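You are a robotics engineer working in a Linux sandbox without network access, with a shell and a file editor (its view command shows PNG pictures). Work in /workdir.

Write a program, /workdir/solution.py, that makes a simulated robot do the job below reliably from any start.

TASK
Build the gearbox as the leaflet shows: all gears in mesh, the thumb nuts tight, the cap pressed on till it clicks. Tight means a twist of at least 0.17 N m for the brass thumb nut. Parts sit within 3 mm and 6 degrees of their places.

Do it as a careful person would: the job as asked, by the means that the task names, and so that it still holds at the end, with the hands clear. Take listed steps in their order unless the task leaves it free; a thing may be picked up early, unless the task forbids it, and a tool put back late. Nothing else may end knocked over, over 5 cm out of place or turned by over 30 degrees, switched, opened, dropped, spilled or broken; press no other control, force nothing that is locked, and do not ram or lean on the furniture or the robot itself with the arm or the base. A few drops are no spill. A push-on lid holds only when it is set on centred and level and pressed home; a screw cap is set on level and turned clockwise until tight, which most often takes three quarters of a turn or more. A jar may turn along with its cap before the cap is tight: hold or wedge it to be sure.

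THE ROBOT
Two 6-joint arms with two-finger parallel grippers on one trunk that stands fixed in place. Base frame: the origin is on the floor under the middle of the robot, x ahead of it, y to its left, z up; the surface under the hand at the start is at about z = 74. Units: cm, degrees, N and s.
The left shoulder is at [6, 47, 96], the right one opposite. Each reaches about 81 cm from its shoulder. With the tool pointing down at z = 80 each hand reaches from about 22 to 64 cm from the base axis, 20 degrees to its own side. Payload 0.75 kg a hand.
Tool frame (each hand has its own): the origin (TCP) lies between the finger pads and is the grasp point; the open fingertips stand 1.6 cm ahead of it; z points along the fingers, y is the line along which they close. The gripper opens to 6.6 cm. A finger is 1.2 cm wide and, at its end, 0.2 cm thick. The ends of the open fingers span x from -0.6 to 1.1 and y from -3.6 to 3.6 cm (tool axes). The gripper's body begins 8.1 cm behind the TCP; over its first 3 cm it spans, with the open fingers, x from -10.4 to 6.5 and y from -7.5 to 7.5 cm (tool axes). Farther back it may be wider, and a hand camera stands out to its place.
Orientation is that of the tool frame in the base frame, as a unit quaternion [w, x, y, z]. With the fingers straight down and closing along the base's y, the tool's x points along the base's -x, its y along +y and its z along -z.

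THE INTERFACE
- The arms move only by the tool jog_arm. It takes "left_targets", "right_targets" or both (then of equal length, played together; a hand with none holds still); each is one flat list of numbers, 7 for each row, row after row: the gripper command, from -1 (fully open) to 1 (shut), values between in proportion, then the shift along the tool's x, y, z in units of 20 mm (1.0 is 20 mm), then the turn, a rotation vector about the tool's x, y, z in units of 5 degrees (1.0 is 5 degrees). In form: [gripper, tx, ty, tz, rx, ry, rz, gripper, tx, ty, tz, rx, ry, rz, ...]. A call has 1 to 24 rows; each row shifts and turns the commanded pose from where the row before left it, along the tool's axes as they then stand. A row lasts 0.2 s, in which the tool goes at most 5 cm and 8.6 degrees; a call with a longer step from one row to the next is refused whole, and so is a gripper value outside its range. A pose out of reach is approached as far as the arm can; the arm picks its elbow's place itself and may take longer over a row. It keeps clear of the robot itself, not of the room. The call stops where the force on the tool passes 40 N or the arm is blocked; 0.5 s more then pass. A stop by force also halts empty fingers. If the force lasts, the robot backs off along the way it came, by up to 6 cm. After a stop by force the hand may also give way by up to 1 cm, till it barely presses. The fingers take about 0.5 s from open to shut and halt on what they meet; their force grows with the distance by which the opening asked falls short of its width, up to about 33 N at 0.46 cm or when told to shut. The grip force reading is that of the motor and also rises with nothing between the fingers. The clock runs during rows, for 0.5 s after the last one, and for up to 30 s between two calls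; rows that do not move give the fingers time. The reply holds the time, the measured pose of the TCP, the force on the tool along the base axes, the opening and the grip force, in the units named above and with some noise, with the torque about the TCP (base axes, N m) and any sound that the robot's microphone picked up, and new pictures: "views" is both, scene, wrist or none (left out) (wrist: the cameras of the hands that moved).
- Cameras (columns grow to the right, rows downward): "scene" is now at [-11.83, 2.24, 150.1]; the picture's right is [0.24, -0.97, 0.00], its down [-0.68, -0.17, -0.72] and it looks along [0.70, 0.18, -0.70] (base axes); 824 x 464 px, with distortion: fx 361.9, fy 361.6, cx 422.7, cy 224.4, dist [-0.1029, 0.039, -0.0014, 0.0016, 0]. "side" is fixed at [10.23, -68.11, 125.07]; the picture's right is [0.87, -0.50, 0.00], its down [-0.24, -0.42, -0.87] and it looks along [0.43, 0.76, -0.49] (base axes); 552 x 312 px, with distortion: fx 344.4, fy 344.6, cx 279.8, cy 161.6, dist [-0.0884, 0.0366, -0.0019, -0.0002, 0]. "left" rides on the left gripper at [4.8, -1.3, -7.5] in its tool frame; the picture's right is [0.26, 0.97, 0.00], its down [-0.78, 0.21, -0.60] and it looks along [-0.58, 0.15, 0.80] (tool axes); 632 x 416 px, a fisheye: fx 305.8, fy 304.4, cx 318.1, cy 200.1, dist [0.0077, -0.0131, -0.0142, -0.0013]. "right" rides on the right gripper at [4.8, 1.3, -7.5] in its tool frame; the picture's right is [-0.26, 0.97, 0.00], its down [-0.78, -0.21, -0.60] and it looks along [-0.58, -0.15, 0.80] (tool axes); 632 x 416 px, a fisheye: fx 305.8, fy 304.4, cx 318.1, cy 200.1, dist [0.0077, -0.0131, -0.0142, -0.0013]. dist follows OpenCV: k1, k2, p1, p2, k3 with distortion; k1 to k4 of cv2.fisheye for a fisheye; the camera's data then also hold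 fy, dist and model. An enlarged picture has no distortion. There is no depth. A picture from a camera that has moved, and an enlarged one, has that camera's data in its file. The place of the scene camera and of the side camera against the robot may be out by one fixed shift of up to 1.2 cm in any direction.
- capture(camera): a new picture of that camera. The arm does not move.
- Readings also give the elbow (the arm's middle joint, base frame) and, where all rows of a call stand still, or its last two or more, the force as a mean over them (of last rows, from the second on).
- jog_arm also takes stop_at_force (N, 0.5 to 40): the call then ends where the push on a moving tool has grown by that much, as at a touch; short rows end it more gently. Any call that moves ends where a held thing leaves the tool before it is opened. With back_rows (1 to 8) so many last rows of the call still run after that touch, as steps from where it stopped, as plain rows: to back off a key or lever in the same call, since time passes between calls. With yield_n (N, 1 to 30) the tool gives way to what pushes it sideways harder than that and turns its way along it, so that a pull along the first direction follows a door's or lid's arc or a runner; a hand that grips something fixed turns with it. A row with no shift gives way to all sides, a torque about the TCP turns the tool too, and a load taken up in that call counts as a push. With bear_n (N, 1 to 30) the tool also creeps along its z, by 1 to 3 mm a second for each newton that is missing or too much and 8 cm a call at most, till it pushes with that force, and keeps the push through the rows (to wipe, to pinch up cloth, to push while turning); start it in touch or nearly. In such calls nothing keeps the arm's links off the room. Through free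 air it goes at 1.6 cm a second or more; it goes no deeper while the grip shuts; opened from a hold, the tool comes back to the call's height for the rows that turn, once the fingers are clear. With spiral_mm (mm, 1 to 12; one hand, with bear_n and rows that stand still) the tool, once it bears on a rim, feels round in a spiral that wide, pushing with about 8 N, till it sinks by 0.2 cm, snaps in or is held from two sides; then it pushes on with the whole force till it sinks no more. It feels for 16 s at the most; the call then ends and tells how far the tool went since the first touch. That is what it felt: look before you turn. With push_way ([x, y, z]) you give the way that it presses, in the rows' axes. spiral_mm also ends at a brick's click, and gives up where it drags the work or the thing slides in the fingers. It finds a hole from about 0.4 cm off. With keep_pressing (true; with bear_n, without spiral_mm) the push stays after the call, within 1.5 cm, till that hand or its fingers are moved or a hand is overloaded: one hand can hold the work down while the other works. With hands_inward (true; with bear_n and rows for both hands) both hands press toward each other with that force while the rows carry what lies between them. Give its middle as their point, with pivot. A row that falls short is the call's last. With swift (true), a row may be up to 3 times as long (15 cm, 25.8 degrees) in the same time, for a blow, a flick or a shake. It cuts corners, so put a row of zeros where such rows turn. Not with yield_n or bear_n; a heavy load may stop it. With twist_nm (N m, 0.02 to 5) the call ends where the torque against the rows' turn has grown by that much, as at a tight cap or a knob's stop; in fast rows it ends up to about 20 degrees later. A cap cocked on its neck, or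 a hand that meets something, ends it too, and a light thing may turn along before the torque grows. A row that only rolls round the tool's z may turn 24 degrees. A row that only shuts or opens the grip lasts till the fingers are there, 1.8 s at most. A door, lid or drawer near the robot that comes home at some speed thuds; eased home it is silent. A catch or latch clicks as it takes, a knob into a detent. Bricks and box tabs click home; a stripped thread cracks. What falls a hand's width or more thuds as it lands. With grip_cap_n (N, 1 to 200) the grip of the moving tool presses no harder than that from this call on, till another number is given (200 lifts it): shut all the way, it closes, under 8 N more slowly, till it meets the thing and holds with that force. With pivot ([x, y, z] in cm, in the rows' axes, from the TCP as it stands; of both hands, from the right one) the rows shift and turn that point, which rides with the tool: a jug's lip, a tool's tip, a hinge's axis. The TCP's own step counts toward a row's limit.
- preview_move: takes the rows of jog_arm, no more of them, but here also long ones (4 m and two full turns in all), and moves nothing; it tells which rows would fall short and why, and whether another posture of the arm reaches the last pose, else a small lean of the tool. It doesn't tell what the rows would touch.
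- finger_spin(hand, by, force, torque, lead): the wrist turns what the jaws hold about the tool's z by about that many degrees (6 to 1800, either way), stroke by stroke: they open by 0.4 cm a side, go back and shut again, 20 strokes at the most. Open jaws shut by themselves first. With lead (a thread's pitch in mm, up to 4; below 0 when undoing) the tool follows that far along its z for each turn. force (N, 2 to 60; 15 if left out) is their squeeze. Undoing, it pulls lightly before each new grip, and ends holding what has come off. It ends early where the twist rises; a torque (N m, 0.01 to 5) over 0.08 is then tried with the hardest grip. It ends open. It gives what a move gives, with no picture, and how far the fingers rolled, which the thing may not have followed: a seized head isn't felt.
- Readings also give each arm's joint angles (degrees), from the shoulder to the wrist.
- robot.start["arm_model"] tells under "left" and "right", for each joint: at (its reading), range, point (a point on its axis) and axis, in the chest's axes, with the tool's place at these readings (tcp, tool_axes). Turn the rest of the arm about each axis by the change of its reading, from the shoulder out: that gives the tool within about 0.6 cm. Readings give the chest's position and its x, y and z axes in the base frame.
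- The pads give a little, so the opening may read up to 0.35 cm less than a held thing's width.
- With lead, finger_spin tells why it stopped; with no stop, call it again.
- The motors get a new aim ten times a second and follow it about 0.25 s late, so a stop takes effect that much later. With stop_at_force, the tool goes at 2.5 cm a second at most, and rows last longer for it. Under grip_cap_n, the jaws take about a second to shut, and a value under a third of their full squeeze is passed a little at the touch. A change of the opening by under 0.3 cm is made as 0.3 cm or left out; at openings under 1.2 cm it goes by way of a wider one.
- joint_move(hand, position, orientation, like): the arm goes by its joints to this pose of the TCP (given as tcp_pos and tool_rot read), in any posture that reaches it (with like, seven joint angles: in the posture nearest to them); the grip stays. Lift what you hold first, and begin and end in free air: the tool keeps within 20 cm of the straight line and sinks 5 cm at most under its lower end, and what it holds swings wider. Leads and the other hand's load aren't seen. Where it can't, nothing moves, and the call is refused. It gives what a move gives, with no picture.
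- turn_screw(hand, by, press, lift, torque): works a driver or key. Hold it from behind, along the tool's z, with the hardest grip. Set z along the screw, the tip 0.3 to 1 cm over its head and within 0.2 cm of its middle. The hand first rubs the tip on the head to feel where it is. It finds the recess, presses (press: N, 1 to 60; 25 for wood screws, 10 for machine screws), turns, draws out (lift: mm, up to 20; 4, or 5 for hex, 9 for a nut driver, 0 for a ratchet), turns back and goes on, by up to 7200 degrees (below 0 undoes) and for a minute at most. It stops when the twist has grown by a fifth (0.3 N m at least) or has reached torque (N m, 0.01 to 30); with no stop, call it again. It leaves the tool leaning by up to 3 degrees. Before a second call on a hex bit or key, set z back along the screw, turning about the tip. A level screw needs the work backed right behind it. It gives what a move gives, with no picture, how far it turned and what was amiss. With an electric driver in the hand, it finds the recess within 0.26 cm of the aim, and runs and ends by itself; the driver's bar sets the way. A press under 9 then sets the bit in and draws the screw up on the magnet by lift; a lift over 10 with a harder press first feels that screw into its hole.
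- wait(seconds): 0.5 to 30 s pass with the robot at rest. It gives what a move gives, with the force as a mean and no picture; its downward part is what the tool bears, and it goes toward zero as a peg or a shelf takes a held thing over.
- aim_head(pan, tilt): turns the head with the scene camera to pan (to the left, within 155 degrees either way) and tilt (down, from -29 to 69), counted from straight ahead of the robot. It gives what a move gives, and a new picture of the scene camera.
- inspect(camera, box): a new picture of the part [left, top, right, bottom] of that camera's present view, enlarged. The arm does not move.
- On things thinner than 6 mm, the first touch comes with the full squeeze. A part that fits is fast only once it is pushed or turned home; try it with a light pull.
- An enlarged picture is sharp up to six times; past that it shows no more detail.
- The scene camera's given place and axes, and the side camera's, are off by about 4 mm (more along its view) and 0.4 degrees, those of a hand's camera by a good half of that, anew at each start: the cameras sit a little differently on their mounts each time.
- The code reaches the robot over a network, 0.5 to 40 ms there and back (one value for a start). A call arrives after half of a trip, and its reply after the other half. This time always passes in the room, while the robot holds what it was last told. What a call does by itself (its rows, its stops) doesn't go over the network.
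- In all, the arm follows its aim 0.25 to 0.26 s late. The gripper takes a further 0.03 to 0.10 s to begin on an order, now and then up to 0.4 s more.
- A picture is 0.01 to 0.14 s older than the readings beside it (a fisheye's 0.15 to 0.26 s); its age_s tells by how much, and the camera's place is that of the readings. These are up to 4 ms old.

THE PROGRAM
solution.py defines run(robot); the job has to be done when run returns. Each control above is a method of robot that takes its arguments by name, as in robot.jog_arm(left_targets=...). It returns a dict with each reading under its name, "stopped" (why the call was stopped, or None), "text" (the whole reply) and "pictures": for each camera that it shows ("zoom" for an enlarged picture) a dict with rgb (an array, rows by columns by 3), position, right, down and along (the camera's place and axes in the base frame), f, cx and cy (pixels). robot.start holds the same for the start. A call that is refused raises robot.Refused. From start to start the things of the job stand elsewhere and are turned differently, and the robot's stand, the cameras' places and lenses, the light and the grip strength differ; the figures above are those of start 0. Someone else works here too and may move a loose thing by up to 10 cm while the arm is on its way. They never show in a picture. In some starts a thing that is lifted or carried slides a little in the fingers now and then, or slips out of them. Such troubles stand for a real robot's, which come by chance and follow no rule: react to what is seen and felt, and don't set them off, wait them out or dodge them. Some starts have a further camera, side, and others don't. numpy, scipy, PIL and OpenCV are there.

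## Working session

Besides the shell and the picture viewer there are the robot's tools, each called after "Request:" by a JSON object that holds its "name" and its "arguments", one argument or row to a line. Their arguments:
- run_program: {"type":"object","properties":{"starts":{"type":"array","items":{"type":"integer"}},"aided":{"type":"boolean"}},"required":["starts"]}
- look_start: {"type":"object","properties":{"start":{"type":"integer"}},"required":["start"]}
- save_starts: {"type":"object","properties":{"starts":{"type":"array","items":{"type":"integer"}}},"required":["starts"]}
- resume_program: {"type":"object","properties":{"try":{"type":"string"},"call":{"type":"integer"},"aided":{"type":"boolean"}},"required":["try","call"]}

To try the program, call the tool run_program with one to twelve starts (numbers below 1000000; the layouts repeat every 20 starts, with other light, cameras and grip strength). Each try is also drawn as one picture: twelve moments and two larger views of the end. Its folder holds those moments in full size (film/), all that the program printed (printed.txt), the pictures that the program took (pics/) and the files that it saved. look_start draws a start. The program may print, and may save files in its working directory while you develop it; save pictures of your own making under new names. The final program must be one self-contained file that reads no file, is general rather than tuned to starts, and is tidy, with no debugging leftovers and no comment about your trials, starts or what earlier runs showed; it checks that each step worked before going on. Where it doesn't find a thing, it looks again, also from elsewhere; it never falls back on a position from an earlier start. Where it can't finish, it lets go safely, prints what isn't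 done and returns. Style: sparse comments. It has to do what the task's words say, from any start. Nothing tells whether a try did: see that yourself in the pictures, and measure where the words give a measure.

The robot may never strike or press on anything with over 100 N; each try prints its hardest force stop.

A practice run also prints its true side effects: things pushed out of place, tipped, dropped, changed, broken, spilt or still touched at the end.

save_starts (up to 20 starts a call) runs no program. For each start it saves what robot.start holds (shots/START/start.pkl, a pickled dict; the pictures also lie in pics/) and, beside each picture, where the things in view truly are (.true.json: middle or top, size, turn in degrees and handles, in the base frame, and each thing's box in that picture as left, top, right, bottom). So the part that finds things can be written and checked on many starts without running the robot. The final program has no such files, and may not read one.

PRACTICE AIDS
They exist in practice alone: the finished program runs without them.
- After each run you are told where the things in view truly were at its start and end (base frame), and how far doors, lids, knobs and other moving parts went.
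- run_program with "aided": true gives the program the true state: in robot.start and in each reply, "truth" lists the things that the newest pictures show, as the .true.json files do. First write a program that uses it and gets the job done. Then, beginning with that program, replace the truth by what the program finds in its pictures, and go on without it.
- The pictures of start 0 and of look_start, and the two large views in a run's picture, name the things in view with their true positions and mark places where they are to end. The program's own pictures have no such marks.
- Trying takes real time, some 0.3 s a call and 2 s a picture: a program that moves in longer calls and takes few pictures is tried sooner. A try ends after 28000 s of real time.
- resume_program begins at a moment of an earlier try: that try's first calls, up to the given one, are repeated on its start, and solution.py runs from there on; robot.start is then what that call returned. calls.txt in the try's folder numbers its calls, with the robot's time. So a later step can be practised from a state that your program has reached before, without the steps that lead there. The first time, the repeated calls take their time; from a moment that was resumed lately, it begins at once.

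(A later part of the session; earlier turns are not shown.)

Request:
{"name": "run_program", "arguments": {
  "starts": [0],
  "aided": true
}}

```text
start 0: the program ran to its end; ended at 4 s after 13 calls; force stops 0; side effects: none; picture: runs/002_start0/film.png
truly, at the start (base frame, cm): gearbox base middle [52.5, 2.8, 76.9], turned -104.0 degrees; skate bearing middle [29.9, -6.8, 75.5], turned -71.0 degrees; skate bearing middle [31.7, -11.9, 75.5], turned -71.0 degrees; skate bearing middle [33.5, -17.0, 75.5], turned -71.0 degrees; skate bearing middle [35.3, -22.1, 75.5], turned -71.0 degrees; ring gear middle [53.2, 27.1, 74.6], turned 171.0 degrees; planet gear middle [30.5, 26.7, 75.1], turned -82.0 degrees; planet gear middle [37.0, 27.5, 75.1], turned -81.0 degrees; planet gear middle [32.6, 5.6, 75.1], turned -35.0 degrees; sun gear middle [40.6, 20.7, 77.6], turned -95.0 degrees; three-armed cover middle [50.9, -17.4, 75.1], turned 94.0 degrees; hand crank middle [31.3, 18.1, 75.7], turned 144.0 degrees; brass thumb nut middle [39.9, 11.8, 74.8], turned -129.0 degrees; brass thumb nut middle [32.6, -27.4, 74.8], turned -22.0 degrees; brass thumb nut middle [41.7, -15.5, 74.8], turned 31.0 degrees; shaft cap middle [47.5, -26.7, 74.7], turned -155.0 degrees
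truly, at the end (base frame, cm): gearbox base middle [52.5, 2.8, 76.9], turned -104.0 degrees; skate bearing middle [29.9, -6.8, 75.5], turned -71.0 degrees; skate bearing middle [31.7, -11.9, 75.5], turned -71.0 degrees; skate bearing middle [33.5, -17.0, 75.5], turned -71.0 degrees; skate bearing middle [35.3, -22.1, 75.5], turned -71.0 degrees; ring gear middle [53.2, 27.1, 74.6], turned 171.0 degrees; planet gear middle [30.5, 26.7, 75.1], turned -82.0 degrees; planet gear middle [37.0, 27.5, 75.1], turned -81.0 degrees; planet gear middle [32.6, 5.6, 75.1], turned -35.0 degrees; sun gear middle [40.6, 20.7, 77.6], turned -95.0 degrees; three-armed cover middle [50.9, -17.4, 75.1], turned 94.0 degrees; hand crank middle [31.3, 18.1, 75.7], turned 144.0 degrees; brass thumb nut middle [39.9, 11.8, 74.8], turned -129.0 degrees; brass thumb nut middle [32.6, -27.4, 74.8], turned -22.0 degrees; brass thumb nut middle [41.7, -15.5, 74.8], turned 31.0 degrees; shaft cap middle [47.5, -26.7, 74.7], turned -155.0 degrees
0.0011, -1.    ,  0.    ]), 'down': array([-6.434e-01, -7.000e-04, -7.655e-01]), 'along': array([ 0.7655,  0.0008, -0.6434]), 'f': 2368.8, 'cx': 370.8, 'cy': 251.9, 'age_s': 0.049, 'rgb': (460, 824, 3)}
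6.50 times; it has an f, cx and cy of its own {'position': array([-1.1190e+01,  1.0000e-02,  1.5077e+02]), 'right': array([ 0.0011, -1.    ,  0.    ]), 'down': array([-6.434e-01, -7.000e-04, -7.655e-01]), 'along': array([ 0.7655,  0.0008, -0.6434]), 'f': 2353.6, 'cx': 16.5, 'cy': 252.0, 'age_s': 0.032, 'rgb': (460, 824, 3)}
7.19 times; it has an f, cx and cy of its own {'position': array([-1.1190e+01,  1.0000e-02,  1.5077e+02]), 'right': array([ 0.0011, -1.    ,  0.    ]), 'down': array([-6.434e-01, -7.000e-04, -7.655e-01]), 'along': array([ 0.7655,  0.0008, -0.6434]), 'f': 2601.3, 'cx': 490.4, 'cy': -206.2, 'age_s': 0.026, 'rgb': (460, 824, 3)}
8.00 times; it has an f, cx and cy of its own {'position': array([-1.1190e+01,  1.0000e-02,  1.5077e+02]), 'right': array([ 0.0011, -1.    ,  0.    ]), 'down': array([-6.434e-01, -7.000e-04, -7.655e-01]), 'along': array([ 0.7655,  0.0008, -0.6434]), 'f': 2893.6, 'cx': -116.4, 'cy': -317.4, 'age_s': 0.042, 'rgb': (460, 824, 3)}
7.92 times; it has an f, cx and cy of its own {'position': array([-1.1190e+01,  1.0000e-02,  1.5077e+02]), 'right': array([ 0.0011, -1.    ,  0.    ]), 'down': array([-6.434e-01, -7.000e-04, -7.655e-01]), 'along': array([ 0.7655,  0.0008, -0.6434]), 'f': 2866.4, 'cx': 1216.0, 'cy': -267.5, 'age_s': 0.035, 'rgb': (460, 824, 3)}
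6.12 times; it has an f, cx and cy of its own {'position': array([-1.1190e+01,  1.0000e-02,  1.5077e+02]), 'right': array([ 0.0011, -1.    ,  0.    ]), 'down': array([-6.434e-01, -7.000e-04, -7.655e-01]), 'along': array([ 0.7655,  0.0008, -0.6434]), 'f': 2213.9, 'cx': 1009.6, 'cy': -529.1, 'age_s': 0.028, 'rgb': (460, 824, 3)}
5.60 times; it has an f, cx and cy of its own {'position': array([-1.1190e+01,  1.0000e-02,  1.5077e+02]), 'right': array([ 0.0011, -1.    ,  0.    ]), 'down': array([-6.434e-01, -7.000e-04, -7.655e-01]), 'along': array([ 0.7655,  0.0008, -0.6434]), 'f': 2025.2, 'cx': -15.7, 'cy': -511.4, 'age_s': 0.045, 'rgb': (460, 824, 3)}
7.82 times; it has an f, cx and cy of its own {'position': array([-1.1190e+01,  1.0000e-02,  1.5077e+02]), 'right': array([ 0.0011, -1.    ,  0.    ]), 'down': array([-6.434e-01, -7.000e-04, -7.655e-01]), 'along': array([ 0.7655,  0.0008, -0.6434]), 'f': 2830.9, 'cx': 690.6, 'cy': -706.3, 'age_s': 0.038, 'rgb': (460, 824, 3)}
```

```bash
cd /workdir; ls -R runs/002_start0; cat runs/002_start0/calls.txt; head -c 2500 runs/002_start0/printed.txt
```

```text
runs/002_start0:
calls.txt
film
film.png
pics
printed.txt
solution.py

runs/002_start0/film:
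00_0s.png
01_0s.png
02_0s.png
03_3s.png
04_3s.png
05_3s.png
06_3s.png
07_3s.png
08_3s.png
09_4s.png
10_4s.png
11_4s.png

runs/002_start0/pics:
000_left.json
000_left.png
000_right.json
000_right.png
000_scene.json
000_scene.png
000_side.json
000_side.png
002_scene.json
002_scene.png
003_zoom.json
003_zoom.png
004_zoom.json
004_zoom.png
005_zoom.json
005_zoom.png
006_zoom.json
006_zoom.png
007_zoom.json
007_zoom.png
008_zoom.json
008_zoom.png
009_zoom.json
009_zoom.png
010_zoom.json
010_zoom.png
011_zoom.json
011_zoom.png
012_zoom.json
012_zoom.png
013_zoom.json
013_zoom.png
1 2.2 s jog_arm
2 3.4 s aim_head
3 3.4 s inspect
4 3.5 s inspect
5 3.6 s inspect
6 3.6 s inspect
7 3.7 s inspect
8 3.7 s inspect
9 3.8 s inspect
10 3.8 s inspect
11 3.9 s inspect
12 4.0 s inspect
13 4.0 s inspect
t: 2.2
left_tcp_pos: [16.92, 37.53, 113.57]
left_tool_rot: [0.0, 0.001, 1.0, -0.001]
left_contact_force: [3.4, -3.8, 6.0]
left_wrist_torque: [-0.21, -0.2, 0.01]
left_finger_gap: 6.59
left_finger_force: 0.0
left_joint angles: [40.9, -38.0, 0.0, 108.1, 0.1, 109.9, 40.8]
left_elbow: [-4.41, 56.0, 123.32]
right_tcp_pos: [17.75, -35.14, 114.55]
right_tool_rot: [-0.001, 0.0, 1.0, 0.0]
right_contact_force: [3.0, 3.9, 5.1]
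right_wrist_torque: [0.26, -0.19, 0.02]
right_finger_gap: 6.59
right_finger_force: 0.2
right_joint angles: [45.2, -33.3, 0.0, 103.4, 0.1, 109.9, 45.2]
right_elbow: [-2.1, -55.2, 124.29]
left joints allow a turn about the tool's z of: [210.0, -130.0]
right joints allow a turn about the tool's z of: [130.0, -220.0]
chest position: [-0.01, -0.01, 96.02]
chest axes: [[1.0, 0.0, 0.0], [0.0, 1.0, 0.0], [0.0, 0.0, 1.0]]
head pan, tilt: [14.2, 44.1]
3.23 times; it has an f, cx and cy of its own {'position': array([-1.1190e+01,  1.0000e-02,  1.5077e+02]), 'right': array([ 0.0011, -1.    ,  0.    ]), 'down': array([-6.435e-01, -7.000e-04, -7.655e-01]), 'along': array([ 0.7655,  0.0008, -0.6435]), 'f': 1167.8, 'cx': 301.8, 'cy': 320.0, 'age_s': 0.037, 'rgb': (460, 824, 3)}
6.52 times; it has an f, cx and cy of its own {'position': array([-1.1190e+01,  1.0000e-02,  1.5077e+02]), 'right': array([ 0.0011, -1.    ,  0.    ]), 'down': array([-6.435e-01, -7.000e-04, -7.655e-01]), 'along': array([ 0.7655,  0.0008, -0.6435]), 'f': 2359.7, 'cx': 364.2, 'cy': 521.0, 'age_s': 0.03, 'rgb': (460, 824, 3)}
6.47 times; it has an f, cx and cy of its own {'position': array([-1.1190e+01,  1.0000e-02,  1.5077e+02]), 'right': array([ 0.0011, -1.    ,  0.    ]), 'down': array([-6.435e-01, -7.000e-04, -7.655e-01]), 'along': array([ 0.7655,  0.0008, -0.6435]), 'f': 2341.5, 'cx': -2.1, 'cy': 520.5, 'age_s': 0.023, 'rgb': (460, 824, 3)}
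6.55 times; it has an f, cx and cy of its own {'position': array([-1.1190e+01,  1.0000e-02,  1.5077e+02]), 'right': array([ 0.0011, -1.    ,  0.    ]), 'down': array([-6.434e-01, -7.000e-04, -7.655e-01]), 'along': array([ 0.7655,  0.0008, -0.6434]), 'f': 2368.8, 'cx': 370.8, 'cy': 251.9, 'age_s': 0.049, 'rgb': (460, 824, 3)}
6.50 times; it has an f, cx and cy of its own {'position': array([-1.1190e+01,  1.0000e-02,  1.5077e+02]), 'right': array([ 0.0011, -1.    ,  0.    ]), 'down': array([-6.434e-01, -7.000e-04, -7.655e-01]), 'along': array([ 0.7655,  0.0008, -0.6434]), 'f': 2353.6, 'cx': 16.5, 'cy': 252.0, 'age_s': 0.032, 'rgb': (460, 824, 3)}
7.1
```

View /workdir/runs/002_start0/pics/003_zoom.png

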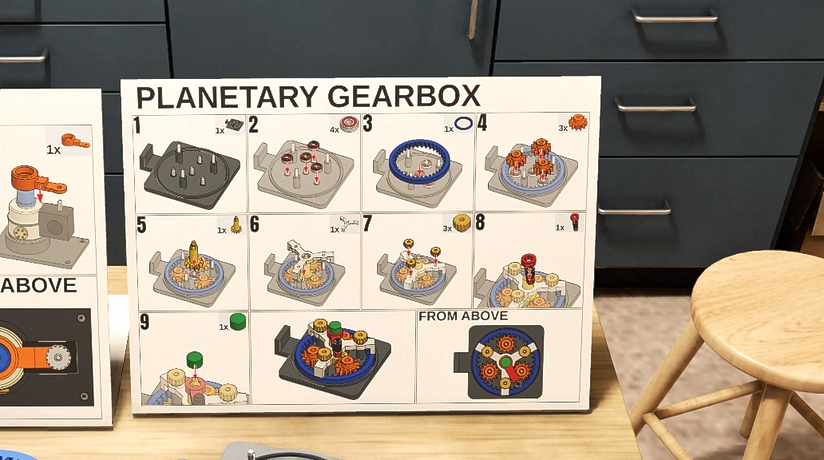

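```bash
cd /workdir; cat > mont.py <<'EOF'
import sys, cv2, numpy as np
out=sys.argv[1]; cols=int(sys.argv[2]); fs=sys.argv[3:]
ims=[cv2.imread(f) for f in fs]
h=max(i.shape[0] for i in ims); w=max(i.shape[1] for i in ims)
rows=(len(ims)+cols-1)//cols
M=np.zeros((rows*h,cols*w,3),np.uint8)
for k,i in enumerate(ims):
    r,c=divmod(k,cols); M[r*h:r*h+i.shape[0],c*w:c*w+i.shape[1]]=i
    cv2.putText(M,fs[k].split('/')[-1],(c*w+4,r*h+14),0,0.45,(0,255,255),1)
if M.shape[1]>1900:
    s=1900/M.shape[1]; M=cv2.resize(M,None,fx=s,fy=s,interpolation=cv2.INTER_AREA)
cv2.imwrite(out,M)
EOF
P=runs/002_start0/pics; python3 mont.py v/a.png 2 $P/00[4-7]_zoom.png; python3 mont.py v/b.png 2 $P/00[89]_zoom.png $P/01*_zoom.png
```

```text
(no output)
```

View /workdir/v/a.png

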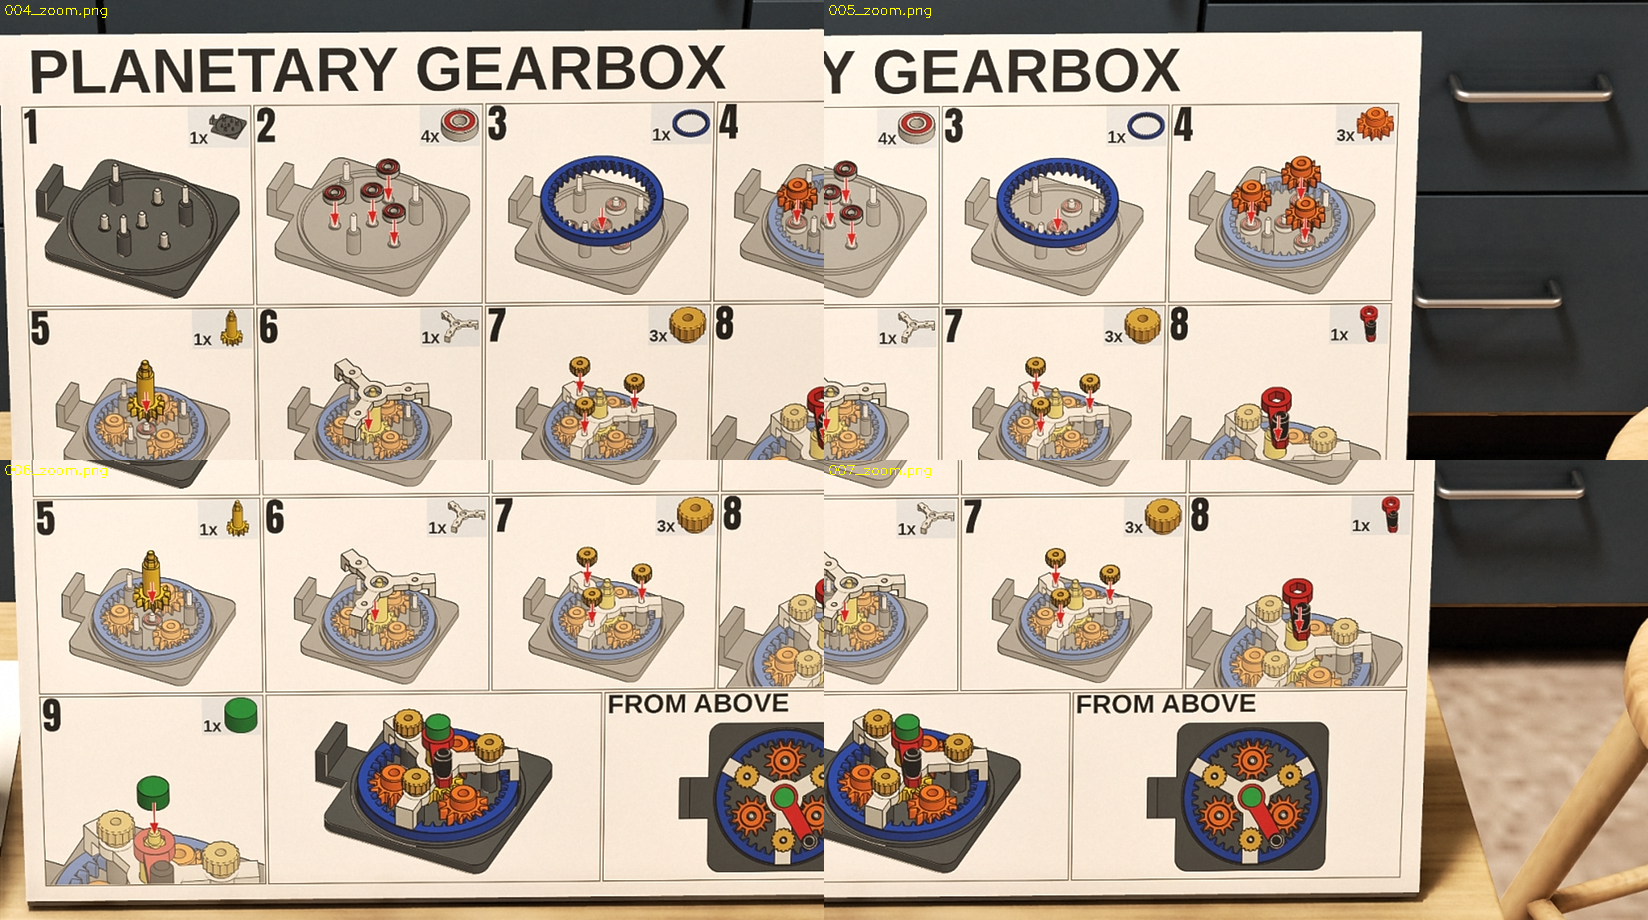

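View /workdir/v/b.png

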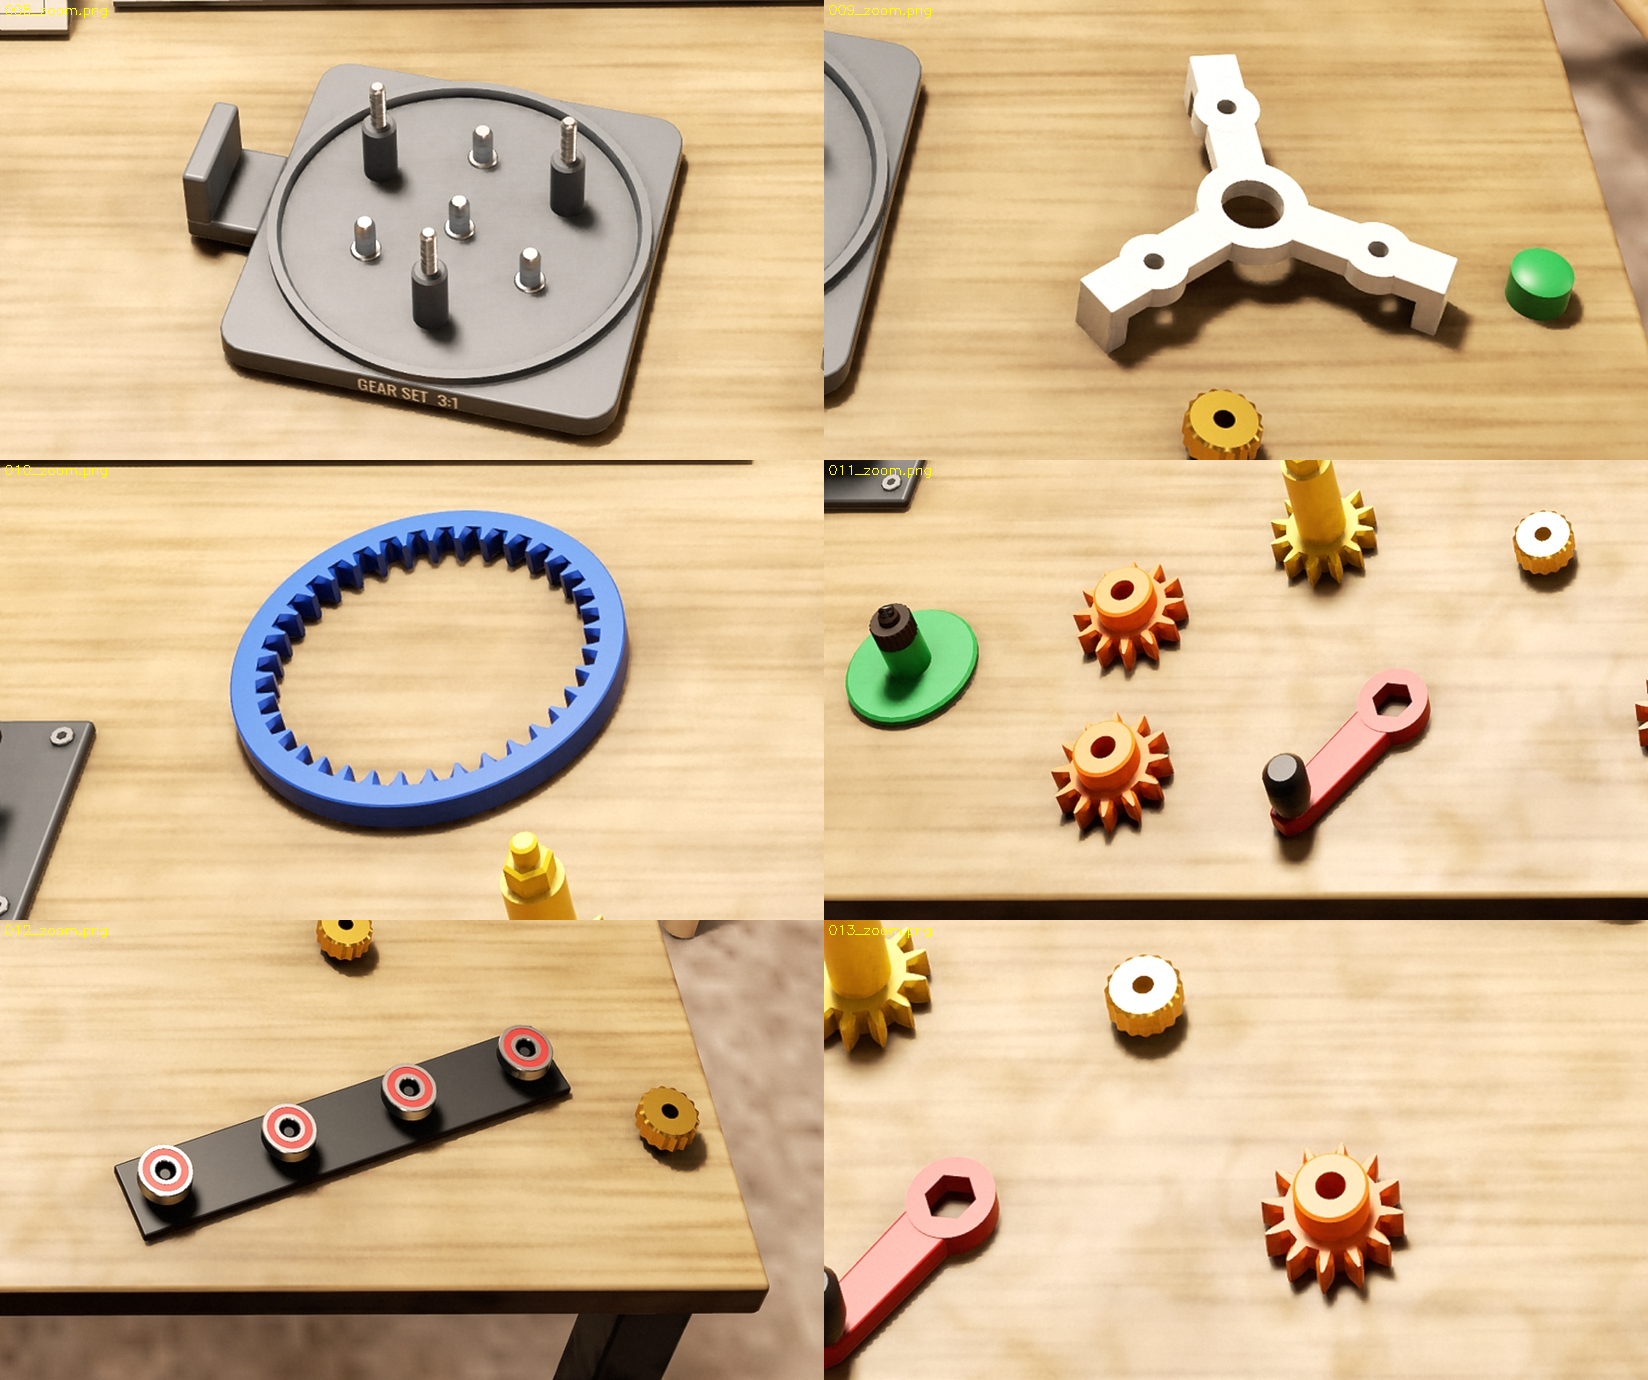

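```bash
cd /workdir
cat > solution.py <<'EOF'
import numpy as np, cv2, pickle, os
from scipy.spatial.transform import Rotation as Ro
def q2R(q): return Ro.from_quat([q[1],q[2],q[3],q[0]]).as_matrix()
def ori(yaw, lean=0, lean_dir=0):
    R = Ro.from_euler('z',yaw,degrees=True).as_matrix() @ np.diag([-1.,1,-1])
    a=np.radians(lean_dir)
    return Ro.from_rotvec(np.radians(lean)*np.array([np.sin(a),-np.cos(a),0])).as_matrix() @ R
LOG=[]
class Arm:
    def __init__(s, robot, side):
        s.robot, s.side = robot, side
        s.read(robot.start); s.cp, s.cR, s.g = s.p.copy(), s.R.copy(), -1
    def read(s, r):
        s.p=np.array(r[s.side+'_tcp_pos']); s.R=q2R(r[s.side+'_tool_rot']); s.r=r
    def go(s,p,R=None,step=3,hold=0,tag='',**kw):
        R = s.cR if R is None else R
        p=np.array(p,float); rv=Ro.from_matrix(s.cR.T@R).as_rotvec()
        n=max(1,int(np.ceil(max(np.linalg.norm(p-s.cp)/step,np.degrees(np.linalg.norm(rv))/8))))
        d=(p-s.cp)/n; rows=[]
        for i in range(n):
            rows.append([s.g,*(s.cR.T@d/2),*(np.degrees(rv)/n/5)])
            s.cp=s.cp+d; s.cR=s.cR@Ro.from_rotvec(rv/n).as_matrix()
        rows+=[[s.g,0,0,0,0,0,0]]*hold
        for i in range(0,len(rows),24):
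            r=s.robot.jog_arm(**{s.side+'_targets':[float(x) for row in rows[i:i+24] for x in row]},views='none',**kw)
        s.read(r)
        LOG.append((tag,s.side,s.cp.copy(),s.cR.copy(),{k:v for k,v in r.items() if k!='pictures'}))
        print(tag,'cmd',s.cp.round(2),'err',(s.p-s.cp).round(2),'rot',np.degrees(Ro.from_matrix(s.R@s.cR.T).as_rotvec()).round(1),r[s.side+'_joint angles'],r[s.side+'_contact_force'],r['stopped'])
        return r
def run(robot):
    print(os.getcwd())
    L,R=Arm(robot,'left'),Arm(robot,'right')
    L.go([20,35,105],ori(0))
    R.go([42,-14,88],ori(45),tag='go')
    for i in range(2): R.go(R.cp,tag='still')
    for ax in range(3):
        e=np.eye(3)[ax]
        for sg,n in((1,6),(-1,12),(1,6)):
            for i in range(n): R.go(R.cp+0.15*sg*e,tag='s%d%+d'%(ax,sg))
    def pics(tag):
        c=robot.capture(camera='right')['pictures']['right']
        z=robot.inspect(camera='right',box=[160,60,476,268])
        print(z['text'],{k:(v if k!='rgb' else v.shape) for k,v in z['pictures']['zoom'].items()},c['position'],c['along'])
    R.go([50,0,86],ori(47,25,47)); pics('a')
    robot.aim_head(pan=0,tilt=45)
    R.go([50,0,88],ori(-40,25,47)); pics('a')
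    R.go([52,2,88],ori(-133,30,47)); pics('a')
    robot.inspect(camera='scene',box=[320,110,560,280])
    robot.capture(camera='side')
    pickle.dump(LOG,open('log.pkl','wb'))
EOF
```

```text
(no output)
```

Request:
{"name": "run_program", "arguments": {
  "starts": [0]
}}

```text
start 0: the program ran to its end; ended at 69 s after 88 calls; force stops 0; side effects: none; picture: runs/003_start0/film.png
truly, at the start (base frame, cm): gearbox base middle [52.5, 2.8, 76.9], turned -104.0 degrees; skate bearing middle [29.9, -6.8, 75.5], turned -71.0 degrees; skate bearing middle [31.7, -11.9, 75.5], turned -71.0 degrees; skate bearing middle [33.5, -17.0, 75.5], turned -71.0 degrees; skate bearing middle [35.3, -22.1, 75.5], turned -71.0 degrees; ring gear middle [53.2, 27.1, 74.6], turned 171.0 degrees; planet gear middle [30.5, 26.7, 75.1], turned -82.0 degrees; planet gear middle [37.0, 27.5, 75.1], turned -81.0 degrees; planet gear middle [32.6, 5.6, 75.1], turned -35.0 degrees; sun gear middle [40.6, 20.7, 77.6], turned -95.0 degrees; three-armed cover middle [50.9, -17.4, 75.1], turned 94.0 degrees; hand crank middle [31.3, 18.1, 75.7], turned 144.0 degrees; brass thumb nut middle [39.9, 11.8, 74.8], turned -129.0 degrees; brass thumb nut middle [32.6, -27.4, 74.8], turned -22.0 degrees; brass thumb nut middle [41.7, -15.5, 74.8], turned 31.0 degrees; shaft cap middle [47.5, -26.7, 74.7], turned -155.0 degrees
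truly, at the end (base frame, cm): gearbox base middle [52.5, 2.8, 76.9], turned -104.0 degrees; skate bearing middle [29.9, -6.8, 75.5], turned -71.0 degrees; skate bearing middle [31.7, -11.9, 75.5], turned -71.0 degrees; skate bearing middle [33.5, -17.0, 75.5], turned -71.0 degrees; skate bearing middle [35.3, -22.1, 75.5], turned -71.0 degrees; ring gear middle [53.2, 27.1, 74.6], turned 171.0 degrees; planet gear middle [30.5, 26.7, 75.1], turned -82.0 degrees; planet gear middle [37.0, 27.5, 75.1], turned -81.0 degrees; planet gear middle [32.6, 5.6, 75.1], turned -35.0 degrees; sun gear middle [40.6, 20.7, 77.6], turned -95.0 degrees; three-armed cover middle [50.9, -17.4, 75.1], turned 94.0 degrees; hand crank middle [31.3, 18.1, 75.7], turned 144.0 degrees; brass thumb nut middle [39.9, 11.8, 74.8], turned -129.0 degrees; brass thumb nut middle [32.6, -27.4, 74.8], turned -22.0 degrees; brass thumb nut middle [41.7, -15.5, 74.8], turned 31.0 degrees; shaft cap middle [47.5, -26.7, 74.7], turned -155.0 degrees
cmd [ 42.   -14.    87.25] err [0.08 0.13 0.39] rot [ 0.4 -0.1  0.2] [42.5, 31.8, 0.0, 79.1, 0.2, 68.8, -2.8] [5.1, 4.6, 3.7] None
s2-1 cmd [ 42.  -14.   87.1] err [0.1  0.16 0.52] rot [ 0.4 -0.2  0.2] [42.5, 31.9, 0.0, 79.2, 0.2, 68.7, -2.8] [2.0, 2.1, 3.2] None
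s2+1 cmd [ 42.   -14.    87.25] err [0.09 0.15 0.36] rot [ 0.4 -0.2  0.2] [42.5, 31.9, 0.0, 79.2, 0.2, 68.7, -2.8] [-0.4, 0.4, 1.6] None
s2+1 cmd [ 42.  -14.   87.4] err [0.09 0.14 0.19] rot [ 0.4 -0.1  0.2] [42.5, 31.9, 0.0, 79.2, 0.2, 68.7, -2.8] [1.2, 1.5, 1.5] None
s2+1 cmd [ 42.   -14.    87.55] err [0.08 0.13 0.04] rot [ 0.4 -0.1  0.2] [42.5, 31.9, 0.0, 79.2, 0.2, 68.7, -2.8] [-2.8, -3.1, -0.2] None
s2+1 cmd [ 42.  -14.   87.7] err [ 0.03  0.06 -0.13] rot [0.2 0.1 0. ] [42.5, 31.9, 0.0, 79.2, 0.2, 68.9, -2.8] [-1.6, -2.1, -0.6] None
s2+1 cmd [ 42.   -14.    87.85] err [ 0.02  0.05 -0.28] rot [0.2 0.2 0. ] [42.5, 31.9, 0.0, 79.2, 0.2, 69.0, -2.8] [0.5, 0.9, -1.5] None
s2+1 cmd [ 42. -14.  88.] err [-0.05 -0.01 -0.41] rot [-0.   0.4  0.1] [42.5, 31.9, 0.0, 79.2, 0.2, 69.3, -2.8] [-0.4, 0.0, -1.9] None
 cmd [50.  0. 86.] err [-0.08 -0.38  0.29] rot [-0.4  0.5  0.1] [46.7, 49.2, 0.0, 53.6, 0.3, 53.0, -0.5] [-13.1, -13.6, -0.6] None
1.67 times; it has an f, cx and cy of its own {'position': array([43.99, -4.82, 91.17]), 'right': array([-0.5495,  0.8287,  0.1061]), 'down': array([0.4638, 0.1969, 0.8637]), 'along': array([ 0.695 ,  0.5239, -0.4926]), 'f': 510.1, 'cx': 316.2, 'cy': 392.9, 'age_s': 0.248, 'rgb': (632, 632, 3)} [43.95 -4.85 91.18] [ 0.6946  0.5235 -0.4936]
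 cmd [50.  0. 88.] err [-0.03 -0.22 -1.09] rot [-0.8  0.7  0.3] [46.7, 49.5, 0.0, 51.6, 0.2, 54.9, 86.3] [2.0, 1.3, -1.5] None
1.67 times; it has an f, cx and cy of its own {'position': array([45.02,  1.57, 94.2 ]), 'right': array([0.7598, 0.5153, 0.3965]), 'down': array([ 0.3078, -0.8222,  0.4787]), 'along': array([ 0.5728, -0.2417, -0.7833]), 'f': 510.1, 'cx': 316.2, 'cy': 392.9, 'age_s': 0.249, 'rgb': (632, 632, 3)} [45.01  1.57 94.2 ] [ 0.5736 -0.2412 -0.7828]
 cmd [52.  2. 88.] err [-0.17 -0.13  0.14] rot [-1.1 -0.6  3.9] [46.5, 52.3, 0.0, 45.5, 1.4, 52.5, 174.8] [-16.5, -16.9, -0.4] None
1.67 times; it has an f, cx and cy of its own {'position': array([52.91,  1.56, 97.11]), 'right': array([ 0.6117, -0.7839, -0.1062]), 'down': array([-0.7729, -0.6208,  0.1314]), 'along': array([-0.169 ,  0.0017, -0.9857]), 'f': 510.1, 'cx': 316.2, 'cy': 392.9, 'age_s': 0.232, 'rgb': (632, 632, 3)} [52.91  1.56 97.11] [-0.1688  0.0014 -0.9857]
```

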